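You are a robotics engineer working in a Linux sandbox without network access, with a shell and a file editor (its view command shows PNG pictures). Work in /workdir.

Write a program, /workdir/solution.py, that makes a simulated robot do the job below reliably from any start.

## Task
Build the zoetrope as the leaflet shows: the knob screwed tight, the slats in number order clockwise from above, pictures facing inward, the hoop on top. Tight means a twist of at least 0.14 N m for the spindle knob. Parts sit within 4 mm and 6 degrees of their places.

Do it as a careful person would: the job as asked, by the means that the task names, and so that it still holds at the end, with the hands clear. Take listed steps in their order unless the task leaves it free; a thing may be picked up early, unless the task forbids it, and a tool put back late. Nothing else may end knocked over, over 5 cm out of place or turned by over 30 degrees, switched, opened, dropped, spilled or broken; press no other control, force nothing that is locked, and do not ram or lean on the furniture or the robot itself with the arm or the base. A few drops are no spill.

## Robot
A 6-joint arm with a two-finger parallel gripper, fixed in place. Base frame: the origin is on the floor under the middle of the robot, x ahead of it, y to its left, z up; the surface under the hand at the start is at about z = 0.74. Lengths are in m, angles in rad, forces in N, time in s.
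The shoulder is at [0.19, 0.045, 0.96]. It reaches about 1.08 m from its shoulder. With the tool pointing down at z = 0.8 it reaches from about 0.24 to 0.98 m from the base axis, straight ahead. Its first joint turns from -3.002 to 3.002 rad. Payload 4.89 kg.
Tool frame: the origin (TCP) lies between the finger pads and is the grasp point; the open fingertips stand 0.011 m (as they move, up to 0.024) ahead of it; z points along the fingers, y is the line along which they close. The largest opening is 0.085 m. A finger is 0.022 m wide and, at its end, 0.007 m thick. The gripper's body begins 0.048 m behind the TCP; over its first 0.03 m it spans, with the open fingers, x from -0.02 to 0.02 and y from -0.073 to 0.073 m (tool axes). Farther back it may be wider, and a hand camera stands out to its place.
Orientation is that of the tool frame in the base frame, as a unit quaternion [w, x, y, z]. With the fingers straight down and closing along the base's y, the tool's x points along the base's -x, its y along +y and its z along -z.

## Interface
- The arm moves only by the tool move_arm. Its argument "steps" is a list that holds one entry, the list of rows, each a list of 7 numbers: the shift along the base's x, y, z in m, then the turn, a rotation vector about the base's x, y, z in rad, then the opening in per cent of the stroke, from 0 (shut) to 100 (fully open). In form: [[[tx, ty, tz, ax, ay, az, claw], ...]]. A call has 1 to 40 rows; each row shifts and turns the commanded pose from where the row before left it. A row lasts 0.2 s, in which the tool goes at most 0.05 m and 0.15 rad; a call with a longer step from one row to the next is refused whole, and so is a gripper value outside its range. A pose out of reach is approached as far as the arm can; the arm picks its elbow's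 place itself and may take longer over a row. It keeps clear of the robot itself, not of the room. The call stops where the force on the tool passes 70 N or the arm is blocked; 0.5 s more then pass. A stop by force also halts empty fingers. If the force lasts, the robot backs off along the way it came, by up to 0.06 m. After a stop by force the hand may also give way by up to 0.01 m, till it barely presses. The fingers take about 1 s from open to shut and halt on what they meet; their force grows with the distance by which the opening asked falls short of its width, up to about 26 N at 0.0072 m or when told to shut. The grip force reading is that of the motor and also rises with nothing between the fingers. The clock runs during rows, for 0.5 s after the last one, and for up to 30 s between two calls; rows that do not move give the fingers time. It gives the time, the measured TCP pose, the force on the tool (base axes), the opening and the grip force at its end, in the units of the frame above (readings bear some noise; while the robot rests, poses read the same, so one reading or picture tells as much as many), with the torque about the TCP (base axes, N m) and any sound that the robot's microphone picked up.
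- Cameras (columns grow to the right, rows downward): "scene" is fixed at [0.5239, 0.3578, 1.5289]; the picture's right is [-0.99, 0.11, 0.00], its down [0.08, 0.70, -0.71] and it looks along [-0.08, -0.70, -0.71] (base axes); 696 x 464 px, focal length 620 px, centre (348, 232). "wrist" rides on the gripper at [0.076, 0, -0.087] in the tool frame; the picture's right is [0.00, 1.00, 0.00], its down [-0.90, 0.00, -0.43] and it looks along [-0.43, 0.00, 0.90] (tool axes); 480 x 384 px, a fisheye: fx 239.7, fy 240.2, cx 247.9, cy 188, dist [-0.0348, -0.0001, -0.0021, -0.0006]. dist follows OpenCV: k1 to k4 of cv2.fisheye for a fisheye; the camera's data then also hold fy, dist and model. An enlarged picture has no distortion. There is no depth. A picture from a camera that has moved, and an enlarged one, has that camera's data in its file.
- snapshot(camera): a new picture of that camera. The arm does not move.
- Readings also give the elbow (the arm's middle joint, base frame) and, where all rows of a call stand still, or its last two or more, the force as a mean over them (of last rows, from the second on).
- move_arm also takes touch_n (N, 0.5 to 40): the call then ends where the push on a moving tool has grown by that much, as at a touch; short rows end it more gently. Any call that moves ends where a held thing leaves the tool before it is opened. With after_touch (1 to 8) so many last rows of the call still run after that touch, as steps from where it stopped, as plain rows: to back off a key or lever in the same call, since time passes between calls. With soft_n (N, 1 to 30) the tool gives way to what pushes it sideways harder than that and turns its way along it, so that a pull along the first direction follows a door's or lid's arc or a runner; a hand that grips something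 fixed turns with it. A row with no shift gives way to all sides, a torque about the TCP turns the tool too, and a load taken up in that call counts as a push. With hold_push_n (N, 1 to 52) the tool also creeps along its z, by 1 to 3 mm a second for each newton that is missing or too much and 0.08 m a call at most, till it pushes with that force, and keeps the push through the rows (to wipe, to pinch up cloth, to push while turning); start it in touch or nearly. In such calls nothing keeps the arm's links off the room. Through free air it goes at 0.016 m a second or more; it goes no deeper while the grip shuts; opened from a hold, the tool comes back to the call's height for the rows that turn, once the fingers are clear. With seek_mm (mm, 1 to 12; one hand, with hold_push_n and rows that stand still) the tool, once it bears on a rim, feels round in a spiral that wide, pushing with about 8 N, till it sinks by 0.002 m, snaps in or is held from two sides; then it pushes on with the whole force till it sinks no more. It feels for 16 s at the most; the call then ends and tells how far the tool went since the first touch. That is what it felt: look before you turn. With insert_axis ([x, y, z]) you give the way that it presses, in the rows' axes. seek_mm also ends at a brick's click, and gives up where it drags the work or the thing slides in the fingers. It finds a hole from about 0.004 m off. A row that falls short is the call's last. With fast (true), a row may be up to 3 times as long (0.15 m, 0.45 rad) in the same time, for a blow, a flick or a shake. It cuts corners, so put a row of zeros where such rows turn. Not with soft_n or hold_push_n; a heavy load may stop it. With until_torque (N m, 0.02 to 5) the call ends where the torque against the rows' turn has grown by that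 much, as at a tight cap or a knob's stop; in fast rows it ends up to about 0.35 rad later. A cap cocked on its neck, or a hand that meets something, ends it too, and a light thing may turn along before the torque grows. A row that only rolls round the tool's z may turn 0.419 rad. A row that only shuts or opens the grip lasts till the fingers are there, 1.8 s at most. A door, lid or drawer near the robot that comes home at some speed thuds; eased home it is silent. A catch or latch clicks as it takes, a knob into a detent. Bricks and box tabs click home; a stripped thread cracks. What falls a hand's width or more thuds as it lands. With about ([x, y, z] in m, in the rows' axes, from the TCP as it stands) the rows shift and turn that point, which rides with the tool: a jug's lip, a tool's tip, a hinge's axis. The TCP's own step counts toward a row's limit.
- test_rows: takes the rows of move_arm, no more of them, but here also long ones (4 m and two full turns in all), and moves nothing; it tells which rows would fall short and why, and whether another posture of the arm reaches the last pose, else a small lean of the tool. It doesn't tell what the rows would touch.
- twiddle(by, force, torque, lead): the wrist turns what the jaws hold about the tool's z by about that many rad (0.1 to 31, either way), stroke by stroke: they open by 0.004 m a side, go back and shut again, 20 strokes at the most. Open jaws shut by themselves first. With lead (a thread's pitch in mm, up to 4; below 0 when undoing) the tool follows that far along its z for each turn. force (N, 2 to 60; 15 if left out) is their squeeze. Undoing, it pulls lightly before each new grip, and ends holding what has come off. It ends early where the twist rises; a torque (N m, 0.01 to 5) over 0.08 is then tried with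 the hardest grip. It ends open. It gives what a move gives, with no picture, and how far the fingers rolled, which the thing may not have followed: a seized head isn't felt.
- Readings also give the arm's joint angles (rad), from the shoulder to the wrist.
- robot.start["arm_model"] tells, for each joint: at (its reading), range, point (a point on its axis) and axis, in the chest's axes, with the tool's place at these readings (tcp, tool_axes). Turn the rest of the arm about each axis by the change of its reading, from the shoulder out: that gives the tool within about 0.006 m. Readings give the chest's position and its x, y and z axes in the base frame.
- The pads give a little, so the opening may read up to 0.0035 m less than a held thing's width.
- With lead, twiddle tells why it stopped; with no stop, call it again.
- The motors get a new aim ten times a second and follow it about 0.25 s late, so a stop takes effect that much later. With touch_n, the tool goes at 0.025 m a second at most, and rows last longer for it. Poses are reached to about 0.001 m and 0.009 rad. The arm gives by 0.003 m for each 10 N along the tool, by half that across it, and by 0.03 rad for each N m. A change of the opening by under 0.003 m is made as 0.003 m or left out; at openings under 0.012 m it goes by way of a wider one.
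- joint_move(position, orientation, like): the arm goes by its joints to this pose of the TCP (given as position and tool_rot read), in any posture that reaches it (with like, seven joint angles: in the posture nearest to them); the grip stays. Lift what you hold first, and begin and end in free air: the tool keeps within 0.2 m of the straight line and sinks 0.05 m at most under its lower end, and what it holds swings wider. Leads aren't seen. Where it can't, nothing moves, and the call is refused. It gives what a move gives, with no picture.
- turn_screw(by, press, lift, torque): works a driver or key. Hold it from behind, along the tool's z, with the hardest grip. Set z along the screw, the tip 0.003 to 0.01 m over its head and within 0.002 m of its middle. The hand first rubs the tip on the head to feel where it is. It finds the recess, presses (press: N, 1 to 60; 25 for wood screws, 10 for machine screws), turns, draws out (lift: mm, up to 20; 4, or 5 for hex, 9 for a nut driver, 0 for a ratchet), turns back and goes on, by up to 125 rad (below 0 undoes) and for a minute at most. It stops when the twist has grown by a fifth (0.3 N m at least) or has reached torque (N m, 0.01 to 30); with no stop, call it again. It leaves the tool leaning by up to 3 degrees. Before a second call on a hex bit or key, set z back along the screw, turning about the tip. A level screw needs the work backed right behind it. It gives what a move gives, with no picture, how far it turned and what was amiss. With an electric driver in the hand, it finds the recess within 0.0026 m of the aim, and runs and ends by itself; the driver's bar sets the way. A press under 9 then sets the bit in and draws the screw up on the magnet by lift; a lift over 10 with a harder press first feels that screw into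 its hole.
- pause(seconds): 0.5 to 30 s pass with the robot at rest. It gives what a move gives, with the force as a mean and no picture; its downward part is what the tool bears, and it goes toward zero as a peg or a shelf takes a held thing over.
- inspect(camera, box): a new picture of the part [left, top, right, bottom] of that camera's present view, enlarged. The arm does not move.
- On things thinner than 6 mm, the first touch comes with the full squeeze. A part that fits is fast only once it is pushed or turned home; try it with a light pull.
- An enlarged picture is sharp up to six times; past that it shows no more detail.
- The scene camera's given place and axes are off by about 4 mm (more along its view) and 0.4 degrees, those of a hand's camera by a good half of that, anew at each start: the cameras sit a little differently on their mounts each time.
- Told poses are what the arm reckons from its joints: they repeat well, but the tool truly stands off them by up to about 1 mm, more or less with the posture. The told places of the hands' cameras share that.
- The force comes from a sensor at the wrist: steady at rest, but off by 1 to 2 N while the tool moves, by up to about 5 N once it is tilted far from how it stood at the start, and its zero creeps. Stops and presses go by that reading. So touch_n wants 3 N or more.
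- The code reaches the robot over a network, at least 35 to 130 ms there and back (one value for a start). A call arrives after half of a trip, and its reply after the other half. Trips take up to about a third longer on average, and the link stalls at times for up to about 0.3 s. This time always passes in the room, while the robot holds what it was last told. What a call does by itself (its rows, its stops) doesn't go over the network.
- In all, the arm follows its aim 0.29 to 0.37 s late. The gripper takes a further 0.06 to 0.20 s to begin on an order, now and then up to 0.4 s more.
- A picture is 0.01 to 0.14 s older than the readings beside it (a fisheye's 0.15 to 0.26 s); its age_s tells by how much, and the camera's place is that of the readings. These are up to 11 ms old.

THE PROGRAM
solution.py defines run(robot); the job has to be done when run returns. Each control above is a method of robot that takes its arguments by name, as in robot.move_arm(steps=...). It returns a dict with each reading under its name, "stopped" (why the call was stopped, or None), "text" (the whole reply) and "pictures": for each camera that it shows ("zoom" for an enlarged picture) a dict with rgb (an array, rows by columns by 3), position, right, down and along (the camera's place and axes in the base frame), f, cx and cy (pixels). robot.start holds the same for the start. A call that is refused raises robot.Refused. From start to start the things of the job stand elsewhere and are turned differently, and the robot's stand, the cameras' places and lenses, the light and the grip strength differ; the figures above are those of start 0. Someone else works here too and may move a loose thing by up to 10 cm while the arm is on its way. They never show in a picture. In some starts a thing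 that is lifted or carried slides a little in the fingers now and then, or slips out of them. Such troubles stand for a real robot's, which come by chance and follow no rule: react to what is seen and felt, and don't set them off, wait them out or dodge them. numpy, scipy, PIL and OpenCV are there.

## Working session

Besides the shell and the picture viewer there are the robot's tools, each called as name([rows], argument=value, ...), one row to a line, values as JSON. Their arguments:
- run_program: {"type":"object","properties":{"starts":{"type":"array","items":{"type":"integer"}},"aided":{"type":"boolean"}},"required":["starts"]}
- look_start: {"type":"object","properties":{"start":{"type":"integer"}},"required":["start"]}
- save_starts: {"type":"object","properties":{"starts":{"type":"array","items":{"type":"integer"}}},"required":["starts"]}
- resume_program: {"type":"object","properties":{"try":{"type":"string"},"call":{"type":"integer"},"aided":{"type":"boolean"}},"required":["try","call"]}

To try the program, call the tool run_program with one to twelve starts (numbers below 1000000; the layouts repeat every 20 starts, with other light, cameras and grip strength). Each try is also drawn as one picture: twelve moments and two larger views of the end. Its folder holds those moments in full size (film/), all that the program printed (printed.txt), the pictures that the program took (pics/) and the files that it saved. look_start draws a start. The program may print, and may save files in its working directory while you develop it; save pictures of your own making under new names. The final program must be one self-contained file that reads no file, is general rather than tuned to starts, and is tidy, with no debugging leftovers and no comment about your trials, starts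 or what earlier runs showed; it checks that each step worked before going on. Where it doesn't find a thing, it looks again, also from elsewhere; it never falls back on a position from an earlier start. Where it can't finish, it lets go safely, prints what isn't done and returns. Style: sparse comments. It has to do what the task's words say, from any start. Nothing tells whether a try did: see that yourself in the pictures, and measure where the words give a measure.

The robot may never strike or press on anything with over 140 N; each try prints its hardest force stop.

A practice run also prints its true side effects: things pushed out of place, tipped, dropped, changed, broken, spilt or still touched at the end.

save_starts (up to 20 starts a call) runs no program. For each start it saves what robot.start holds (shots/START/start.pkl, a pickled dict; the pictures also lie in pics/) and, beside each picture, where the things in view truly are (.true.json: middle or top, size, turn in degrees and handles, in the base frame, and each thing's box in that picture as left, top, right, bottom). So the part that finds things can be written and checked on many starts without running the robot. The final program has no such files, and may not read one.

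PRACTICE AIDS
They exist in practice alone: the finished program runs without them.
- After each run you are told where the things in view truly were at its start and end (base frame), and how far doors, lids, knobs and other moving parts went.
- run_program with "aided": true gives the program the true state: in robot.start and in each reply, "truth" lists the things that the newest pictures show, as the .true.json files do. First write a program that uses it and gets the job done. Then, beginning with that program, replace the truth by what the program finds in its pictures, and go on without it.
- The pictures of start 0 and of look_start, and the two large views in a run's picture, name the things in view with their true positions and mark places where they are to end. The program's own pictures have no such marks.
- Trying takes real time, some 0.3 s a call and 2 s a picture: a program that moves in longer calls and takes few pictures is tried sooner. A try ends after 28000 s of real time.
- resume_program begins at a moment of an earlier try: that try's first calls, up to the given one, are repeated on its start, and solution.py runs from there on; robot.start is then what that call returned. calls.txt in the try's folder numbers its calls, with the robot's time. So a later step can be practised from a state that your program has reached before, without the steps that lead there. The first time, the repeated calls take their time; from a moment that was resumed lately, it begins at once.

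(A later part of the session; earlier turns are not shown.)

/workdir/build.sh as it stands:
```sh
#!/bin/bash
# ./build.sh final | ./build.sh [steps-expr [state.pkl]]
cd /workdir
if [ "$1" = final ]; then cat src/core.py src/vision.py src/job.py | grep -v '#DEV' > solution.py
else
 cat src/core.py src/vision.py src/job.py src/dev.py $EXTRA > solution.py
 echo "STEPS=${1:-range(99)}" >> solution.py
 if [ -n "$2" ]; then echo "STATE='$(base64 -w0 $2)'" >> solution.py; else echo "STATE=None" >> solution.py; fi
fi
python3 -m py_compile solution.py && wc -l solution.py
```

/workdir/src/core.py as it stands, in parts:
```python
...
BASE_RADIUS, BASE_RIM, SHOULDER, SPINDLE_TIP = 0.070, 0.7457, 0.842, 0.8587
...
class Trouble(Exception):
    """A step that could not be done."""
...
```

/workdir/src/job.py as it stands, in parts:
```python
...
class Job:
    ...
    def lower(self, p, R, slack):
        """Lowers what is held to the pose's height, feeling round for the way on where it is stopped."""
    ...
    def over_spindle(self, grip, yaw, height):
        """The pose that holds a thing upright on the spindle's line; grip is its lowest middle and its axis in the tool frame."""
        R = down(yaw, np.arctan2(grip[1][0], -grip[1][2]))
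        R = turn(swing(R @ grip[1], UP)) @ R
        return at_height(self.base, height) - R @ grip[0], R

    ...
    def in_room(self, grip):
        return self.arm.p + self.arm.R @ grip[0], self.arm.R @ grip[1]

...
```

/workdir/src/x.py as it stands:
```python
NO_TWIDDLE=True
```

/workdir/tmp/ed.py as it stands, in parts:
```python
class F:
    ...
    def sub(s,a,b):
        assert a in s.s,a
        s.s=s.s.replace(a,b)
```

```bash
cd /workdir; cat src/vision.py | sed -n 301,600p; cat tmp/ed.py; cat tmp/n.sh; nproc
```

```text
            doubt = (max(0.0, 0.7 - score[i]) / 0.1) ** 2
            found.append((self.points[i], {kind: doubt + (((looks - usual) / spread) ** 2).sum() for kind, (usual, spread) in LOOKS.items()}))
        return found


# Radius, lightness and two tones against the table's: what is usual and by how much it varies.
LOOKS = {COLUMN: ([0.019, 0.0, 0.26, 0.24], [0.002, 0.5, 0.08, 0.08]),
         COLLAR: ([0.014, 0.0, 0.2, 0.4], [0.002, 0.5, 0.1, 0.18]),
         BEARING: ([0.014, 0.0, 0.12, -0.04], [0.002, 0.5, 0.06, 0.06]),
         KNOB: ([0.016, -0.7, 0.13, -0.06], [0.002, 0.2, 0.06, 0.06])}


def ground_tones(base_view, base, drum_view, drum):
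    table = np.median(tones(base_view.sample(base_view.pixel(circle(base, 0.095)[0]))), 0)
    beside = tones(drum_view.sample(drum_view.pixel(np.vstack([circle(drum, r)[0] for r in (0.105, 0.125)]))))
    other = np.linalg.norm((beside - table)[:, 1:], axis=1) > 0.06
    return table, np.median(beside[other] if other.mean() > 0.15 else beside, 0)


def slat_axes(facing, lean=0.0):
    """Across a slat, out of its picture, and up."""
    across = heading(facing - np.pi / 2)
    return turn(across * lean) @ np.column_stack([across, heading(facing), UP])


def face_outline(foot, axes):
    """The border of a slat's picture, and the line where the slat leaves the rack."""
    corners = [(-0.0158, 0.03), (-0.0158, 0.0824), (0.0158, 0.0824), (0.0158, 0.03), (-0.015, 0.009), (0.015, 0.009)]
    a, b, c, d, e, f = foot + np.array([[x, SLAT[1] / 2, z] for x, z in corners]) @ axes.T
    return join(line(a, b, 6), line(b, c, 6), line(c, d, 6), line(e, f, 4))


def rack_place(centre, facing, place):
    return centre + slat_axes(facing) @ [0.045 * (place % 6 - 2.5), 0.0275 - 0.055 * (place // 6), 0]


def rough_rack(plan):
    """How well a rack shows, its middle and the way that it faces, toward the robot."""
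    field = plan.odd * (redness(plan.tone) < 0.3) * np.clip((plan.table[0] + 0.1 - plan.tone[..., 0]) / 0.3, 0.3, 1)
    field = cv2.resize(field.astype(np.float32), None, fx=1 / 3, fy=1 / 3, interpolation=cv2.INTER_AREA)
    g = np.arange(-32, 33) * 3 * plan.res
    grid, best = np.stack([*np.meshgrid(g, g), np.zeros((65, 65))], -1), (-1,)
    for facing in np.arange(48) * np.pi / 48:
        x, y, _ = np.moveaxis(np.abs(grid @ slat_axes(facing)), -1, 0)
        inner, outer = (x < 0.135) & (y < 0.045), (x < 0.165) & (y < 0.085)
        rim = outer & ~inner
        score = cv2.filter2D(field, -1, inner / inner.sum() - rim / rim.sum(), borderType=cv2.BORDER_CONSTANT)
        row, column = np.unravel_index(score.argmax(), score.shape)
        if score.max() > best[0]:
            best = score.max(), plan.points[3 * row + 1, 3 * column + 1], facing
    score, centre, facing = best
    return score, at_height(centre, MAT), facing + np.pi * (heading(facing) @ centre > 0)


def rack_outline(centre, facing, places, leans):
    return join(*[face_outline(rack_place(centre, facing, i), slat_axes(facing, lean)) for i, lean in zip(places, leans)])


def search_rack(view, centre, facing, places):
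    tried = [(*search([view], lambda _: rack_outline(centre, facing + d, places, [0] * 12), 0.033, 0.003), facing + d)
             for d in np.arange(-7, 8) * 0.025]
    _, shift, facing = max(tried, key=lambda t: t[0])
    return centre + shift, facing


def fit_rack(view, centre, facing, places):
    """The rack's middle and facing, and for each of these places the slat's foot, axes and share found."""
    n = len(places)
    x, _ = fit([view], lambda x, _: rack_outline(at_height(x, MAT), x[2], places, x[3:]), [*centre[:2], facing] + [0] * n,
               [0.003, 0.003, 0.0005 * n] + [0.02] * n, (9, 6, 4, 3, 2), -BRIGHTER)
    centre, facing, slats = at_height(x, MAT), x[2], {}
    across = slat_axes(facing)[:, 0]
    for place, lean in zip(places, x[3:]):
        foot = rack_place(centre, facing, place)
        y, share = fit([view], lambda y, _: face_outline(foot + y[0] * across, slat_axes(facing, y[1])),
                       [0, lean], [0.001, 0.01], (3, 2), -BRIGHTER)
        slats[place] = foot + y[0] * across, slat_axes(facing, y[1]), share
    return centre, facing, slats


def fit_free_places(view, centre, facing, places, boxes):
    """The middle of the rack's top and its facing, from the slots that the boxes do not hide, and the share found."""
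    def slots(x):
        long, short = (slat_axes(x[3])[:, :2] * RACK_SLOT / 2).T
        return join(*[box(rack_place(x[:3], x[3], place), long, short) for place in places])

    guess = np.array([*centre[:2], RACK_TOP, facing])
    points = slots(guess)[0]
    seen = ~hidden(points, view.p, boxes) & view.inside(view.pixel(points))
    guess[:3] += search([view], lambda _: where(slots(guess), seen), 0.003, 0.0005)[1]
    x, share = fit([view], lambda x, _: where(slots(x), seen), guess, [0.002, 0.002, 0.0005, 0.005], (5, 3, 2), BRIGHTER)
    return x[:3], x[3], share * max(1, 0.3 * len(seen) / max(seen.sum(), 12))


def numeral(number):
    """A number as the slats show it, at 2 pixels a millimetre."""
    digits = []
    for digit in str(number):
        cells = np.array([[c == "#" for c in row.split()[int(digit)]] for row in DIGITS], np.float32)
        digits.append(cv2.resize(cells, (16, 24)))
    text = np.hstack([np.pad(d, ((3, 3), (1, 2))) for d in digits])
    margin = (46 - text.shape[1]) // 2
    return cv2.GaussianBlur(np.pad(text, ((0, 0), (margin, 46 - text.shape[1] - margin))), (0, 0), 1.6)


DIGITS = """
.####. ..##.. .####. .####. ...##. ###### .####. ###### .####. .####.
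##..## ####.. ##..## ##..## ..###. ##.... ##..#. ....## ##..## ##..##
##..## ..##.. ....## ....## .#.##. ##.... ##.... ...##. ##..## ##..##
##..## ..##.. ...##. ..###. .#.##. #####. #####. ...##. .####. ##..##
##..## ..##.. ..##.. ...##. #..##. ....## ##..## ..##.. .####. .#####
##..## ..##.. .##... ....## ###### ....## ##..## ..##.. ##..## ....##
##..## ..##.. ##.... ##..## ...##. ##..## ##..## .##... ##..## .#..##
.####. ###### ###### .####. ...##. .####. .####. .##... .####. .####.
""".strip().splitlines()


def number_scores(view, foot, axes):
    """How well the print on the side of a slat that is seen matches each of the numbers 1 to 12."""
    side = 1 if (view.p - foot) @ axes[:, 1] > 0 else -1
    size, height = (1.0, 0.0675) if side > 0 else (1.36, 0.0595)
    x, z = np.meshgrid(np.arange(27, -28, -1) * 0.0005 * size * side, height + np.arange(23, -23, -1) * 0.0005 * size)
    ink = -side * view.sample(view.pixel(foot + np.stack([x, np.full_like(x, side * SLAT[1] / 2), z], -1) @ axes.T)).mean(-1)
    ink, *numerals = [a - cv2.GaussianBlur(a, (0, 0), 4) for a in [ink] + [numeral(n) for n in range(1, 13)]]
    return np.array([cv2.matchTemplate(ink, n, cv2.TM_CCOEFF_NORMED).max() for n in numerals])


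def slat_outline(centre, axes, eye):
    sight, lines = (eye - centre) @ axes, []
    normal = np.sign(sight[1]) * axes[:, 1]
    for i, j, n in ((0, 2, 12), (2, 0, 7)):
        for s in (1, -1):
            middle = centre + s * SLAT[i] / 2 * axes[:, i] + SLAT[1] / 2 * normal * np.sign(SLAT[i] / 2 - s * sight[i])
            along = 0.46 * SLAT[j] * np.cross(normal, s * axes[:, i])
            lines.append(line(middle - along, middle + along, n))
    return join(*lines)


def depth_of(axes):
    """How far a slat reaches below its middle."""
    return np.abs(axes[2]) @ SLAT / 2


def slat_spots(view, near, reach):
    """Places where something like a slat lies, the likeliest first."""
    shifts, centre = level_grid(reach, 0.004), at_height(near, MAT)
    scores = np.max([agreement(view, slat_outline(centre, slat_axes(a, np.pi / 2), view.p), shifts, 0.004) for a in np.arange(24) * np.pi / 24], 0)
    field = scores.reshape(round(len(scores) ** 0.5), -1)
    peaks = np.flatnonzero(field == cv2.dilate(field, np.ones((13, 13))))
    return centre + shifts[peaks[np.argsort(-scores[peaks])]]


def find_slat(views, k, near, reach):
    """The foot and axes of slat k, which lies, leans or stands about near(height), and how surely it is that."""
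    def guess(floor, axes):
        centre = near(floor + depth_of(axes))
        score, shift = search(views, lambda view: slat_outline(centre, axes, view.p), reach, reach / 6)
        return score, centre + shift, axes

    turns = np.arange(36) * np.pi / 18
    poses = [slat_axes(a, lean) for a in turns for lean in (1.35, 1.05, 0.75, 0.45)]
    poses += [axes for a in turns[:18] for axes in (slat_axes(a), slat_axes(a, np.pi / 2), slat_axes(a) @ turn([0, np.pi / 2, 0]))]
    guesses = [guess(floor, axes) for floor in FLOORS for axes in poses]
    best = None, None, -1.0
    for _, centre, axes in sorted(guesses, key=lambda g: -g[0])[:10]:
        scale = views[0].f / np.linalg.norm(centre - views[0].p)
        x, share = fit(views, lambda x, view: slat_outline(x[:3], turn(x[3:]) @ axes, view.p), [*centre, 0, 0, 0],
                       [0.003] * 3 + [0.1] * 3, (round(0.004 * scale), round(0.002 * scale), 3, 2, 2), BRIGHTER)
        for flip in ([1, 1, 1], [-1, -1, 1], [-1, 1, -1], [1, -1, -1]):
            turned = turn(x[3:]) @ axes * flip
            foot = x[:3] - SLAT[2] / 2 * turned[:, 2]
            scores = np.max([number_scores(view, foot, turned) for view in views], 0)
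            sure = share * (2 * scores[k] - scores.max())
            best = max(best, (foot, turned, sure), key=lambda b: b[2])
    return best


def hidden(points, eye, boxes):
    """Which points lie behind any of these boxes, each a middle, axes and half sides."""
    behind = np.zeros(len(points), bool)
    for middle, axes, half in boxes:
        start, way = (points - middle) @ axes, (eye - points) @ axes + 1e-12
        enter, leave = np.sort([(-half - start) / way, (half - start) / way], 0)
        behind |= np.maximum(enter.max(1), 0) < np.minimum(leave.min(1), 1)
    return behind


def slat_box(foot, axes):
    return foot + SLAT[2] / 2 * axes[:, 2], axes, SLAT / 2


def slot_place(centre, yaw, slot):
    """The foot and the axes of a slat that stands in this slot, counted clockwise."""
    angle = yaw - slot * np.pi / 6
    return centre + SLOT_CIRCLE * heading(angle) - SLOT_DEEP * UP, slat_axes(angle + np.pi)


def sight_slot(view, centre, yaw, slot, boxes):
    """The drum's middle, the direction of slot 0, the foot of a slat in this slot, and the share of that slot found."""
    def seen(angle):
        return ~hidden(drum_outline(centre, angle)[0], view.p, boxes)

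    centre, axis, angle, _ = find_drum(view, centre, 0.002, UP, seen, (0.001, 0.001, 0.0003, 0.003, 0.003))
    yaw += wrap(12 * (angle - yaw)) / 12
    own = where(drum_outline(centre, yaw, axis), seen(yaw))
    points, tangents, shown = (np.split(part, 12)[slot] for part in own)
    shift, share = fit([view], lambda x, _: (points + x, tangents, shown), np.zeros(3), [0.0003, 0.0003, FIXED], (3, 2), BRIGHTER)
    note('slot', np.round(shift[:2] * 1e3, 2), np.round(axis[:2], 3), round(share, 2))  #DEV
    return centre, yaw, points.mean(0) + shift - SLOT_DEEP * UP, share


def edge_outline(foot, axes, eye):
    """The narrow side of a held slat that is toward the eye: its flanks, and its lower end."""
    side = np.sign((eye - foot) @ axes[:, 0])
    corners = [[side * SLAT[0] / 2, y * side * SLAT[1] / 2, z] for y, z in ((-1, 0), (1, 0), (1, 0.055), (-1, 0.055))]
    a, b, c, d = foot + np.array(corners) @ axes.T
    return join(line(b, c, 14), line(d, a, 14)), line(0.8 * a + 0.2 * b, 0.2 * a + 0.8 * b, 4)


def fit_held_slat(view, foot, axes):
    """A slat in the fingers, which may have slid or turned in its own plane: foot, axes and share found."""
    hold = np.array([0, 0, SLAT[2] - 0.012])

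    def pose(x):
        turned = axes @ turn([x[3], x[4], 0])
        return foot + axes @ (hold + x[:3]) - turned @ hold, turned

    x, _ = fit([view], lambda x, _: edge_outline(*pose(x), view.p)[0], np.zeros(5), [FIXED, 0.0005, FIXED, 0.01, FIXED], (8, 4, 2), BRIGHTER)
    x, _ = fit([view], lambda x, _: edge_outline(*pose(x), view.p)[1], x, [0.001, FIXED, 0.001, FIXED, 0.02], (50, 4), BRIGHTER)
    x, share = fit([view], lambda x, _: join(*edge_outline(*pose(x), view.p)), x, [0.001, 0.0005, 0.001, 0.01, 0.02], (3, 2), BRIGHTER)
    note('held', np.round(x * 1e3, 2), round(share, 2))  #DEV
    return *pose(x), share


def fit_standing_slat(view, foot, axes):
    """How far a slat's top stands over its due height, and the share of it found."""
    def model(x, _):
        middle, long, short = foot + axes @ (x + [0, 0, SLAT[2]]), SLAT[0] / 2 * axes[:, 0], SLAT[1] / 2 * axes[:, 1]
        return join(box(middle, long, short), *[line(middle + s * (long - 0.6 * short), middle + s * (long + 0.6 * short), 3) for s in (1, -1)])

    tried = [(search([view], lambda _: model(np.array([0, 0, z]), view), 0.004, 0.0004), z) for z in np.arange(-2, 8) * 0.002]
    (_, shift), z = max(tried, key=lambda t: t[0][0])
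    x, share = fit([view], model, shift @ axes + [0, 0, z], [0.001, 0.001, 0.002], (5, 3, 2))
    note('stands', np.round(x * 1e3, 2), round(share, 2))  #DEV
    return x[2], share


def standing_slats(view, centre):
    """From above the drum: the direction of one slot, and which slots hold a slat, clockwise from it."""
    rim = circle(centre, DRUM_RADIUS, UP, 120)

    def scores(yaw, slot):
        own = [np.split(part, 12)[slot] for part in drum_outline(centre, yaw)]
        empty = join(own, where(rim, (rim[0] - centre) @ heading(yaw - slot * np.pi / 6) > 0.085))
        filled = slat_outline(*slat_box(*slot_place(centre, yaw, slot))[:2], view.p)
        return [agreement(view, outline, level_grid(reach, 0.001), 0.001).max() for outline, reach in ((empty, 0.001), (filled, 0.003))]

    tried = {yaw: np.array([scores(yaw, slot) for slot in range(12)]) for yaw in np.arange(24) * np.pi / 144}
    yaw = max(tried, key=lambda yaw: tried[yaw].max(1).sum())
    note('slots', np.round(tried[yaw] @ [1, -1], 2))  #DEV
    return yaw, tried[yaw] @ [1, -1] < 0.35


def fit_gripped_slat(view, p, R, grip):
    """A slat in the hand at this pose, which may have slid or swung between the pads: foot, axes and share found."""
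    def pose(x):
        return p + R @ (pivot + x[:3] + turn(x[3:]) @ (grip[0] - pivot)), R @ turn(x[3:]) @ grip[1]

    def model(x, _):
        centre, axes, _ = slat_box(*pose(x))
        in_front = centre + (view.p - centre) @ axes[:, 1] * axes[:, 1]
        return join(slat_outline(centre, axes, view.p), slat_outline(centre, axes, in_front))

    pivot = grip[0] + ([0, 0, 0.02] - grip[0]) @ grip[1][:, 2] * grip[1][:, 2]
    slides, tried = level_grid(0.006, 0.0005)[:, [0, 2, 1]], []
    for swung in np.arange(-25, 26) * 0.02:
        scores = agreement(view, model(np.array([0, 0, 0, 0, swung, 0]), view), slides @ R.T, 0.0005)
        tried += [(scores[i], [*slides[i], 0, swung, 0]) for i in np.argsort(-scores)[:3]]
    fits = [fit([view], model, x, [0.001, 0.0005, 0.001, 0.01, 0.02, 0.01], (8, 4, 2, 2), BRIGHTER) for _, x in sorted(tried, reverse=True)[:20]]
    x, share = max(fits, key=lambda f: f[1] - 0.2 * abs(f[0][4]))
    note('gripped', np.round(x * 1e3, 1), round(share, 2))  #DEV
    return *pose(x), share
class F:
    def __init__(s,name): s.P=f'/workdir/src/{name}.py'; s.s=open(s.P).read()
    def __enter__(s): return s
    def __exit__(s,t,*a):
        if t is None: open(s.P,'w').write(s.s)
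    def rep(s,a,b,new):
        i=s.s.index(a); j=s.s.index(b,i) if b else len(s.s); s.s=s.s[:i]+new+s.s[j:]
    def sub(s,a,b):
        assert a in s.s,a
        s.s=s.s.replace(a,b)
#!/bin/bash
# condensed notes of a run
for d in /workdir/runs/$1*; do echo "=== $(basename $d)"; grep -v '] pic' $d/notes.txt | grep -v "${2:-spots\|\] slot \|\] drum \[\|\] lean\|\] held\|\] slat \|grasp\|\] grip\|== slat\|\] stands\|\] fix\|tip - rim\|in hand\|\] lower\|rack\|\] seek}" | sed 's/  */ /g; s/^\[c\([0-9]*\) p\([0-9]*\)\]/\1,\2/' | cut -c1-100; done
2
```

```bash
cd /workdir; tmp/n.sh 038_start109 'zzzz\|spots' | sed -n '/the drum floor/,$p' | head -40
```

```text
104,25 == the drum floor 134
107,26 drum [ 0.4385 -0.2388 0.764 ] [-0. -0.003 1. ] 0.97
111,26 grip 0.0313 [0.1 0.2 0.2] [-0.4 -0. 0.5]
116,27 in hand [-0.2 -1.9 -1.2] [0.003 0.103 0.005] 0.53
117,27 ASTRAY [-0.5 -0.7 2.1] {}
120,27 lower [ -0. 5.7 -55.9] -1.3
121,27 seek [ 0.9 0.5 -7.3] [-0.9 -0.1 1.1]
122,27 lower [ 0.9 0.4 -7.4] -1.3
123,27 seek [ 1. 1.8 -6.9] [0.1 1.8 5.4]
124,27 lower [ 0.9 1.8 -7. ] -1.3
125,27 seek [ 0.7 0.6 -7. ] [-0.6 0.4 5.5]
125,27 TROUBLE it does not go home
127,27 STOPPED move_arm stopped in row 7: the held thing left the tool; the commanded pose is now th
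129,27 == the drum floor 176
132,28 drum on [10.7 2.4 -3.6] [-0.005 0.01 1. ] 0.09
132,28 drum on [ 4.5 1.4 -5.2] [0.037 0.006 0.999] 0.08
135,29 base [0.7 0.8 0.6] 0.6
138,30 drum [ 0.4232 -0.254 0.7657] [-0. 0.004 1. ] 0.01
192,43 TROUBLE the drum floor is not to be seen
193,43 == the drum floor 225
196,44 drum on [ 3.9 -4. -10. ] [0. 0.012 1. ] 0.09
196,44 drum on [ 6.1 0.8 -7.2] [-0.102 0.035 0.994] 0.07
199,45 base [0.7 0.7 0.4] 0.6
202,46 drum [ 0.4419 -0.2222 0.7656] [-0.004 -0.002 1. ] 0.01
256,59 TROUBLE the drum floor is not to be seen
257,59 == the drum floor 275
260,60 drum on [ 3.9 -4. -10.8] [-0.003 0.02 1. ] 0.12
260,60 drum on [ 5.6 1.2 -4. ] [-0.014 0.037 0.999] 0.07
263,61 base [0.7 0.7 0.4] 0.6
266,62 drum [ 0.4266 -0.2527 0.7661] [-0.001 0.003 1. ] 0.01
320,75 TROUBLE the drum floor is not to be seen
321,75 == the drum floor 324
324,76 drum on [ 8.1 -0.4 -4.3] [-0.009 0.013 1. ] 0.09
324,76 drum on [ 5.1 0.8 -2.2] [-0.032 -0.016 0.999] 0.08
327,77 base [0.6 0.9 0.4] 0.59
330,78 drum [ 0.4229 -0.2542 0.7654] [0. 0.003 1. ] 0.02
384,91 TROUBLE the drum floor is not to be seen
385,91 == the drum floor 374
388,92 drum on [ 7.4 0.8 -1.9] [-0.003 0.043 0.999] 0.07
388,92 drum on [ 5.7 -0.3 -4.4] [-0.078 -0.047 0.996] 0.07
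```

```bash
cd /workdir/tmp; grep -n "self.lower(" ../src/job.py; cat > e.py <<'EOF'
from ed import F
with F('job') as f:
    f.sub('''"""Lowers what is held to the pose's height, feeling round for the way on where it is stopped."""''','''"""Lowers what is held to the pose's height, feeling round for the way on where it is stopped; False if it stays short."""''')
    f.sub('''            if arm.p[2] < p[2] + slack:
                return
        raise Trouble("it does not go home")
''','''            if arm.p[2] < p[2] + slack:
                return True
        return False
''')
    f.sub('''        self.lower(*self.over_spindle(grip, yaw, max(seat + 0.0005, SPINDLE_TIP - room)), slack)
''','''        home = self.lower(*self.over_spindle(grip, yaw, max(seat + 0.0005, SPINDLE_TIP - room)), slack)
        if not home and self.in_room(grip)[0][2] > SHOULDER - 0.01:
            raise Trouble("it does not go onto the spindle")
''')
EOF
python3 e.py; cd ..; EXTRA=src/x.py ./build.sh
```

```text
420:        self.lower(*self.over_spindle(grip, yaw, max(seat + 0.0005, SPINDLE_TIP - room)), slack)
1863 solution.py
```

run_program(starts=[109,110,103,112], aided=true)

```text
start 109: the program ran to its end; ended at 3201 s after 7360 calls; force stops 0; side effects: none; picture: runs/039_start109/film.png
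truly, at the start (base frame, m): wooden column middle [0.499, -0.441, 0.763], turned 103.0 degrees; brass collar middle [0.624, -0.247, 0.752], turned -70.0 degrees; ball bearing middle [0.614, -0.408, 0.744], turned -8.0 degrees; drum floor middle [0.439, -0.24, 0.762], turned 49.0 degrees; brass collar middle [0.196, -0.37, 0.744], turned 76.0 degrees; picture slat middle [0.134, -0.762, 0.793], turned -132.0 degrees; picture slat middle [0.122, -0.692, 0.793], turned -132.0 degrees; picture slat middle [0.074, -0.829, 0.793], turned -132.0 degrees; picture slat middle [0.003, -0.826, 0.793], turned -132.0 degrees; picture slat middle [0.063, -0.759, 0.793], turned -132.0 degrees; picture slat middle [0.104, -0.796, 0.793], turned -132.0 degrees; picture slat middle [0.152, -0.658, 0.793], turned -132.0 degrees; picture slat middle [0.163, -0.728, 0.793], turned -132.0 degrees; picture slat middle [0.033, -0.793, 0.793], turned -132.0 degrees; picture slat middle [0.044, -0.863, 0.793], turned -132.0 degrees; picture slat middle [0.092, -0.725, 0.793], turned -132.0 degrees
truly, at the end (base frame, m): brass collar middle [0.261, -0.48, 0.838], turned -98.0 degrees; drum floor middle [0.261, -0.48, 0.819], turned -8.0 degrees; picture slat middle [0.44, -0.24, 0.75], turned -120.0 degrees; picture slat middle [0.192, -0.507, 0.854], turned 112.0 degrees; picture slat middle [0.252, -0.569, 0.742], turned 73.0 degrees; picture slat middle [0.203, -0.434, 0.854], turned 52.0 degrees; picture slat middle [0.234, -0.411, 0.854], turned 22.0 degrees; picture slat middle [0.272, -0.405, 0.854], turned -8.0 degrees; picture slat middle [0.308, -0.421, 0.854], turned -38.0 degrees; picture slat middle [0.331, -0.452, 0.854], turned -68.0 degrees; picture slat middle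 [0.334, -0.491, 0.854], turned -98.0 degrees; picture slat middle [0.319, -0.526, 0.854], turned -128.0 degrees; picture slat middle [0.288, -0.549, 0.854], turned -158.0 degrees; picture slat middle [0.25, -0.554, 0.854], turned 172.0 degrees; top hoop middle [-0.053, -0.643, 0.755], turned -63.0 degrees; spindle knob middle [0.26, -0.48, 0.858], turned 17.0 degrees
Trouble with the knob: the fingers did not close on it as they should
Trouble with slat 1: stopped in row 9: the held thing left the tool; the commanded pose is now the measured one
Trouble with slat 1: stopped in row 5: the held thing left the tool; the commanded pose is now the measured one
Trouble with slat 1: it cannot be stood up
Trouble with slat 1: it cannot be stood up
Trouble with slat 1: it cannot be stood up
Trouble with slat 1: stopped in row 5: the held thing left the tool; the commanded pose is now the measured one
Trouble with slat 3: stopped in row 4: the held thing left the tool; the commanded pose is now the measured one
Trouble with slat 3: it cannot be stood up
Trouble with slat 3: it cannot be stood up
Trouble with slat 3: it cannot be stood up
Trouble with slat 3: it cannot be stood up
Trouble with slat 3: it cannot be stood up
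Trouble with the full round of slats: it cannot be stood up
Trouble with the full round of slats: it cannot be stood up
Trouble with the full round of slats: it cannot be stood up
Trouble with the full round of slats: stopped in row 1: the held thing left the tool; the commanded pose is now the measured one
Trouble with the full round of slats: it cannot be stood up
Trouble with the full round of slats: it cannot be stood up
Not done: the full round of slats, the hoop

start 110: the program ran to its end; ended at 614 s after 512 calls; force stops 0; side effects: none; picture: runs/039_start110/film.png
truly, at the start (base frame, m): wooden column middle [0.293, -0.393, 0.755], turned 87.0 degrees; brass collar middle [0.672, -0.262, 0.752], turned 2.0 degrees; ball bearing middle [0.753, -0.407, 0.744], turned -31.0 degrees; drum floor middle [0.513, -0.279, 0.762], turned -135.0 degrees; brass collar middle [0.65, -0.437, 0.75], turned 20.0 degrees; picture slat middle [0.258, -0.8, 0.793], turned -134.0 degrees; picture slat middle [0.249, -0.73, 0.793], turned -134.0 degrees; picture slat middle [0.196, -0.866, 0.793], turned -134.0 degrees; picture slat middle [0.125, -0.86, 0.793], turned -134.0 degrees; picture slat middle [0.187, -0.795, 0.793], turned -134.0 degrees; picture slat middle [0.227, -0.833, 0.793], turned -134.0 degrees; picture slat middle [0.28, -0.697, 0.793], turned -134.0 degrees; picture slat middle [0.289, -0.768, 0.793], turned -134.0 degrees; picture slat middle [0.156, -0.828, 0.793], turned -134.0 degrees; picture slat middle [0.165, -0.898, 0.793], turned -134.0 degrees; picture slat middle [0.218, -0.763, 0.793], turned -134.0 degrees
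truly, at the end (base frame, m): drum floor middle [0.368, -0.516, 0.819], turned 136.0 degrees; brass collar middle [0.368, -0.516, 0.838], turned -61.0 degrees; picture slat middle [0.296, -0.537, 0.854], turned 106.0 degrees; picture slat middle [0.296, -0.498, 0.854], turned 76.0 degrees; picture slat middle [0.315, -0.465, 0.854], turned 46.0 degrees; picture slat middle [0.347, -0.445, 0.854], turned 16.0 degrees; picture slat middle [0.419, -0.463, 0.854], turned -44.0 degrees; picture slat middle [0.439, -0.495, 0.854], turned -74.0 degrees; picture slat middle [0.44, -0.533, 0.854], turned -103.0 degrees; picture slat middle [0.422, -0.567, 0.854], turned -133.0 degrees; picture slat middle [0.389, -0.587, 0.854], turned -164.0 degrees; picture slat middle [0.351, -0.588, 0.854], turned 167.0 degrees; picture slat middle [0.318, -0.569, 0.854], turned 136.0 degrees; top hoop middle [0.368, -0.517, 0.898], turned 87.0 degrees; spindle knob middle [0.367, -0.516, 0.858], turned 33.0 degrees; zoetrope foot middle [0.367, -0.516, 0.799], turned -135.0 degrees
The zoetrope is built.

start 103: the program ran to its end; ended at 735 s after 597 calls; force stops 0; side effects: none; picture: runs/039_start103/film.png
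truly, at the start (base frame, m): wooden column middle [0.549, -0.419, 0.763], turned -37.0 degrees; brass collar middle [0.678, -0.276, 0.752], turned 135.0 degrees; ball bearing middle [0.695, -0.341, 0.752], turned 174.0 degrees; drum floor middle [0.512, -0.279, 0.762], turned -133.0 degrees; brass collar middle [0.273, -0.45, 0.744], turned -80.0 degrees; picture slat middle [0.25, -0.791, 0.793], turned -135.0 degrees; picture slat middle [0.243, -0.721, 0.793], turned -135.0 degrees; picture slat middle [0.187, -0.855, 0.793], turned -135.0 degrees; picture slat middle [0.116, -0.848, 0.793], turned -135.0 degrees; picture slat middle [0.18, -0.784, 0.793], turned -135.0 degrees; picture slat middle [0.218, -0.823, 0.793], turned -135.0 degrees; picture slat middle [0.275, -0.689, 0.793], turned -135.0 degrees; picture slat middle [0.282, -0.76, 0.793], turned -135.0 degrees; picture slat middle [0.148, -0.816, 0.793], turned -135.0 degrees; picture slat middle [0.155, -0.887, 0.793], turned -135.0 degrees; picture slat middle [0.211, -0.753, 0.793], turned -135.0 degrees
truly, at the end (base frame, m): drum floor middle [0.367, -0.516, 0.819], turned 136.0 degrees; brass collar middle [0.367, -0.516, 0.838], turned 166.0 degrees; picture slat middle [0.297, -0.535, 0.854], turned 106.0 degrees; picture slat middle [0.297, -0.498, 0.854], turned 76.0 degrees; picture slat middle [0.315, -0.465, 0.854], turned 46.0 degrees; picture slat middle [0.347, -0.446, 0.854], turned 16.0 degrees; picture slat middle [0.385, -0.444, 0.854], turned -14.0 degrees; picture slat middle [0.418, -0.462, 0.854], turned -44.0 degrees; picture slat middle [0.438, -0.495, 0.854], turned -74.0 degrees; picture slat middle [0.437, -0.533, 0.854], turned -104.0 degrees; picture slat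 middle [0.42, -0.567, 0.854], turned -134.0 degrees; picture slat middle [0.387, -0.587, 0.854], turned -164.0 degrees; picture slat middle [0.349, -0.587, 0.854], turned 166.0 degrees; picture slat middle [0.316, -0.569, 0.854], turned 136.0 degrees; top hoop middle [0.367, -0.517, 0.898], turned 127.0 degrees; spindle knob middle [0.367, -0.516, 0.858], turned 123.0 degrees
Trouble with the lower collar: the fingers did not close on it as they should
Trouble with the lower collar: stopped in row 4: the held thing left the tool; the commanded pose is now the measured one
Trouble with slat 3: stopped in row 3: the held thing left the tool; the commanded pose is now the measured one
The zoetrope is built.

start 112: the program ran to its end; ended at 891 s after 858 calls; force stops 0; side effects: none; picture: runs/039_start112/film.png
truly, at the start (base frame, m): wooden column middle [0.224, -0.428, 0.755], turned 115.0 degrees; brass collar middle [0.646, -0.286, 0.752], turned -161.0 degrees; ball bearing middle [0.672, -0.455, 0.744], turned -69.0 degrees; drum floor middle [0.462, -0.331, 0.762], turned -136.0 degrees; brass collar middle [0.563, -0.4, 0.752], turned -105.0 degrees; picture slat middle [0.221, -0.84, 0.793], turned -132.0 degrees; picture slat middle [0.21, -0.769, 0.793], turned -132.0 degrees; picture slat middle [0.16, -0.906, 0.793], turned -132.0 degrees; picture slat middle [0.089, -0.903, 0.793], turned -132.0 degrees; picture slat middle [0.15, -0.836, 0.793], turned -132.0 degrees; picture slat middle [0.191, -0.873, 0.793], turned -132.0 degrees; picture slat middle [0.24, -0.736, 0.793], turned -132.0 degrees; picture slat middle [0.251, -0.806, 0.793], turned -132.0 degrees; picture slat middle [0.12, -0.869, 0.793], turned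 -132.0 degrees; picture slat middle [0.13, -0.94, 0.793], turned -132.0 degrees; picture slat middle [0.18, -0.803, 0.793], turned -132.0 degrees
truly, at the end (base frame, m): brass collar middle [0.333, -0.552, 0.838], turned 124.0 degrees; drum floor middle [0.333, -0.551, 0.819], turned 137.0 degrees; picture slat middle [0.262, -0.573, 0.854], turned 107.0 degrees; picture slat middle [0.261, -0.534, 0.854], turned 77.0 degrees; picture slat middle [0.28, -0.502, 0.854], turned 47.0 degrees; picture slat middle [0.312, -0.482, 0.854], turned 17.0 degrees; picture slat middle [0.384, -0.497, 0.854], turned -43.0 degrees; picture slat middle [0.402, -0.53, 0.854], turned -73.0 degrees; picture slat middle [0.403, -0.568, 0.854], turned -103.0 degrees; picture slat middle [0.386, -0.6, 0.854], turned -133.0 degrees; picture slat middle [0.355, -0.622, 0.854], turned -163.0 degrees; picture slat middle [0.316, -0.624, 0.854], turned 167.0 degrees; picture slat middle [0.282, -0.606, 0.854], turned 137.0 degrees; top hoop middle [0.332, -0.552, 0.898], turned -101.0 degrees; spindle knob middle [0.332, -0.552, 0.858], turned -135.0 degrees; zoetrope foot middle [0.332, -0.552, 0.799], turned -135.0 degrees
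Trouble with the upper collar: stopped in row 1: the held thing left the tool; the commanded pose is now the measured one
Trouble with slat 6: stopped in row 11: the held thing left the tool; the commanded pose is now the measured one
Trouble with slat 6: stopped in row 17: the held thing left the tool; the commanded pose is now the measured one
Trouble with slat 6: stopped in row 17: the held thing left the tool; the commanded pose is now the measured one
The zoetrope is built.
```

```bash
cd /workdir; tmp/n.sh 039_start109 'spots\|\] slot \|\] drum \[\|\] lean\|\] held\|\] stands\|\] fix\|tip - rim\|\] lower\|\] seek\|\] pose' | sed -n '/== the knob/,$p' | head -120
```

```text
159,32 == the knob 199
164,34 examine [0.25 0.27 0.43 0.79] [ 0.5812 -0.3298 0.755 ] [-0.03 0.01 1. ]
166,34 grasp 0.1 yaw -2.09 lean 0.0 crowd 0.0
170,34 grip 0.0 [-0.4 -0.5 -1.2] [0. 0.1 0.4]
170,34 TROUBLE the fingers did not close on it as they should
172,34 == the knob 218
175,35 seat [-1.2 2.5 -5.7] 0.26
178,36 seat [ 1.6 1.1 -8.2] 0.25
181,37 seat [-2.2 -1.2 -9.9] 0.36
186,39 examine [0.17 0.38 0.12 0.13] [ 0.6092 -0.3411 0.7441] [ 0.65 -0.66 0.37]
191,41 examine [0.23 0.29 0.3 0.3 ] [ 0.1629 -0.2415 0.7589] [ 0.58 -0.81 0.1 ]
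199,44 examine [0.25 0.27 0.43 0.72] [ 0.5137 -0.391 0.755 ] [-0.02 0.01 1. ]
201,44 grasp 0.11 yaw 0.17 lean 0.0 crowd 0.0
205,44 grip 0.0281 [-0.4 -0.5 -0.2] [0.2 1.2 1.4]
210,45 slid 0.001
210,45 in hand [ 0.3 0.2 -0. ] [-0.002 0.001 0. ] 0.62
216,45 == reading the slats' numbers 293
219,46 rough rack 0.7 [ 0.0843 -0.7551 0.748 ] 2.42
222,47 rack (array([ 0.0974, -0.7596, 0.748 ]), np.float64(2.408574075850643)) [ 4 9 5 11 2 7 10 3 6
222,47 == slat 1 299
225,48 slat 1 [ 0.1329 -0.7611 0.748 ] 1.0 0.9 [-0.1 0.1]
232,48 grip 0.0041 [-0.3 0.1 -0.1] [-0.4 0.7 0.4]
235,48 STOPPED move_arm stopped in row 9: the held thing left the tool; the commanded pose is now th
235,48 TROUBLE stopped in row 9: the held thing left the tool; the commanded pose is now the measure
237,48 == slat 1 315
240,49 slots [0.7 0.7 0.72 0.78 0.78 0.75 0.74 0.7 0.72 0.72 0.71 0.7 ]
240,49 count [0 0 0 0 0 0 0 0 0 0 0 0] 0.003
243,50 slat 1 [ 0.1334 -0.7615 0.748 ] 0.0 0.22 [ 0.6 -0.3]
249,52 loose [ 0.2125 -0.563 0.8615] [ 0.049 0.484 -0.874] 0.17
258,55 loose [ 0.1249 -0.5662 0.7475] [ 0.076 -0.994 -0.08 ] 0.55
264,55 grip 0.0343 [-0.6 -1.2 -1.2] [-0.7 0.1 2.2]
279,57 loose [ 0.4389 -0.2371 0.7494] [-0.015 -1. -0.003] 0.8
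285,57 grip 0.034 [-0.4 0.1 -0.2] [0.4 1.1 2.6]
290,57 STOPPED move_arm stopped in row 5: the held thing left the tool; the commanded pose is now th
290,57 TROUBLE stopped in row 5: the held thing left the tool; the commanded pose is now the measure
292,57 == slat 1 381
295,58 slots [0.69 0.71 0.73 0.77 0.76 0.75 0.7 0.68 0.71 0.71 0.7 0.7 ]
295,58 count [0 0 0 0 0 0 0 0 0 0 0 0] 0.0
301,60 loose [ 0.4194 -0.1891 0.7996] [-0.147 -0.021 -0.989] 0.09
310,63 loose [ 0.4184 -0.1437 0.7497] [0.022 1. 0.014] 0.73
316,63 grip 0.034 [ 0.1 -0.2 -0.1] [-0.6 0.5 2.7]
330,65 loose [ 0.4389 -0.2383 0.7496] [ 0.04 0.999 -0.002] 0.85
336,65 grip 0.034 [ 0.8 -0. -0.2] [0.2 1. 2.4]
350,67 loose [ 0.4389 -0.2396 0.7494] [ 0.044 0.999 -0.002] 0.88
356,67 grip 0.034 [ 0.4 0.6 -0.2] [0.2 0.9 2.6]
370,69 loose [ 0.4391 -0.2391 0.7492] [0.048 0.999 0.001] 0.87
376,69 grip 0.0 [1.6 0.1 3.2] [1.1 2.3 8.8]
377,69 ASTRAY [0.9 0. 3.6] {}
378,69 ASTRAY [-0.6 -0.2 -3.8] {}
385,71 loose [ 0.4341 -0.2505 0.7495] [ 0.015 1. -0.003] 0.72
390,71 drag [ 1.7 -0.7 -0. ] [-0.7 0. 1. ] [-0.08 1. 0. ]
391,71 ASTRAY [ 0.8 -0.1 -3.2] {'hold_push_n': 5, 'insert_axis': [0, 0, -1]}
391,71 dragged [-1.5 49. -3.2] [-0.5 0.4 0.6]
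392,71 TROUBLE it cannot be stood up
393,71 == slat 1 508
396,72 slots [0.68 0.7 0.73 0.79 0.76 0.74 0.71 0.68 0.7 0.72 0.71 0.7 ]
396,72 count [0 0 0 0 0 0 0 0 0 0 0 0] 0.0
402,74 loose [ 0.4322 -0.2348 0.7547] [-0.036 0.998 0.057] 0.65
408,74 grip 0.0 [-0.1 -1.5 -0.4] [-1.2 -0.8 8. ]
409,74 ASTRAY [-0.2 -1.5 3.9] {}
410,74 ASTRAY [-0.7 1.2 -3.5] {}
417,76 loose [ 0.4399 -0.2265 0.7494] [0.026 1. 0.002] 0.76
422,76 drag [ 2.9 -1.7 -0.1] [-0.8 0.4 1.3] [-0.07 1. 0. ]
423,76 ASTRAY [-0.2 -0.7 -2.9] {'hold_push_n': 5, 'insert_axis': [0, 0, -1]}
423,76 dragged [-0.8 47.5 -3. ] [-0.4 -0.1 0.8]
430,78 loose [ 0.4383 -0.2094 0.7493] [0.032 0.999 0.005] 0.87
436,78 grip 0.034 [ 0.1 0.6 -0.4] [-0.4 0.8 3.4]
450,80 loose [ 0.4378 -0.2388 0.7494] [0.039 0.999 0.017] 0.8
456,80 grip 0.034 [-0.7 0.1 -0.3] [-0.2 0.3 2.1]
470,82 loose [ 0.439 -0.238 0.7497] [ 0.026 1. -0.005] 0.72
476,82 grip 0.034 [-0.3 0.1 -0.3] [0.1 0.9 2.3]
484,82 TROUBLE it cannot be stood up
485,82 == slat 1 624
488,83 slots [0.67 0.69 0.72 0.77 0.74 0.74 0.67 0.65 0.68 0.7 0.68 0.69]
488,83 count [0 0 0 0 0 0 0 0 0 0 0 0] 0.0
494,85 loose [ 0.439 -0.2395 0.7496] [ 0.025 1. -0.003] 0.75
500,85 grip 0.034 [ 0.4 -0.6 -0.3] [-0.5 0.2 2.1]
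514,87 loose [ 0.4383 -0.2389 0.7496] [0.042 0.999 0. ] 0.89
520,87 grip 0.034 [ 0.2 0.4 -0.1] [-0. 1.1 2.5]
534,89 loose [ 0.4396 -0.2392 0.7492] [0.045 0.999 0.004] 0.78
540,89 grip 0.034 [ 0.9 0. -0.2] [0. 0.8 2.5]
554,91 loose [ 0.4385 -0.2395 0.7493] [0.028 1. 0.001] 0.78
560,91 grip 0.034 [-0.1 1.2 -0.2] [-0. 0.8 2.5]
574,93 loose [ 0.4385 -0.2396 0.7496] [0.021 1. 0.002] 0.75
580,93 grip 0.034 [-0.3 0.3 -0.2] [-0.2 0.8 2.3]
588,93 TROUBLE it cannot be stood up
589,93 == slat 1 746
592,94 slots [0.68 0.7 0.72 0.79 0.78 0.76 0.74 0.71 0.7 0.7 0.69 0.69]
592,94 count [0 0 0 0 0 0 0 0 0 0 0 0] 0.0
598,96 loose [ 0.4387 -0.2385 0.7493] [ 0.043 0.999 -0.001] 0.88
604,96 grip 0.034 [-0. 0.3 -0.2] [0. 1.2 2.1]
609,96 STOPPED move_arm stopped in row 5: the held thing left the tool; the commanded pose is now th
609,96 TROUBLE stopped in row 5: the held thing left the tool; the commanded pose is now the measure
611,96 == slat 2 769
614,97 slots [0.69 0.7 0.72 0.77 0.74 0.73 0.68 0.66 0.69 0.71 0.71 0.71]
614,97 count [0 0 0 0 0 0 0 0 0 0 0 0] 0.0
617,98 slat 2 [ 0.1224 -0.691 0.748 ] 1.0 0.88 [ 0.4 -0.1]
624,98 grip 0.0041 [ 0.2 -0.1 -0.3] [-0.5 1. 0.3]
632,99 insert [ 0.35 -0.2 14.67] [ 0.77 -0.37 4.37] [0.6 0.6 0.3]
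641,100 insert [ 0.01 -0.12 14.05] [0.33 0.04 3.05] [0.9 1.1 2.9]
645,101 == slat 3 807
648,102 slat 3 [ 0.0732 -0.8282 0.748 ] 1.0 0.92 [ 0.1 -0.2]
655,102 grip 0.0041 [-0.3 0.2 -1. ] [ 0.4 0.6 -0.1]
659,102 STOPPED move_arm stopped in row 4: the held thing left the tool; the commanded pose is now t
659,102 TROUBLE stopped in row 4: the held thing left the tool; the commanded pose is now the measur
661,102 == slat 3 826
664,103 slots [ 0.71 0.73 0.75 0.78 -0.41 0.71 0.77 0.74 0.72 0.74 0.71 0.68]
664,103 count [0 0 0 0 1 0 0 0 0 0 0 0] -0.005
667,104 slat 3 [ 0.0724 -0.8293 0.748 ] 0.0 0.15 [-0.1 -0.3]
673,106 loose [ 0.1955 -0.5164 0.7808] [ 0.007 -0.411 0.912] 0.09
685,110 loose [ 0.2498 -0.5626 0.7458] [-0.232 -0.973 0.021] 0.4
690,110 drag [-0.5 -0.9 -1.5] [-0.3 0.8 0.7] [ 0.53 -0.85 0. ]
691,110 dragged [ 26.1 -40.6 -8.6] [-1.6 7.7 0.9]
692,110 ASTRAY [-0.5 1.2 -7.6] {}
699,112 loose [ 0.2575 -0.5784 0.7747] [-0.323 -0.674 -0.665] 0.18
711,116 loose [ 0.2499 -0.5632 0.7454] [-0.245 -0.969 0.015] 0.44
716,116 drag [ 0.1 0.9 -5.4] [0. 0.5 0.4] [ 0.52 -0.85 0. ]
717,116 dragged [ 25.8 -41.6 -11.6] [-2.4 3.7 7.1]
718,116 ASTRAY [-0.2 0.3 -8.1] {}
725,118 loose [ 0.2486 -0.5775 0.7569] [-0.989 0.11 -0.099] 0.08
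```

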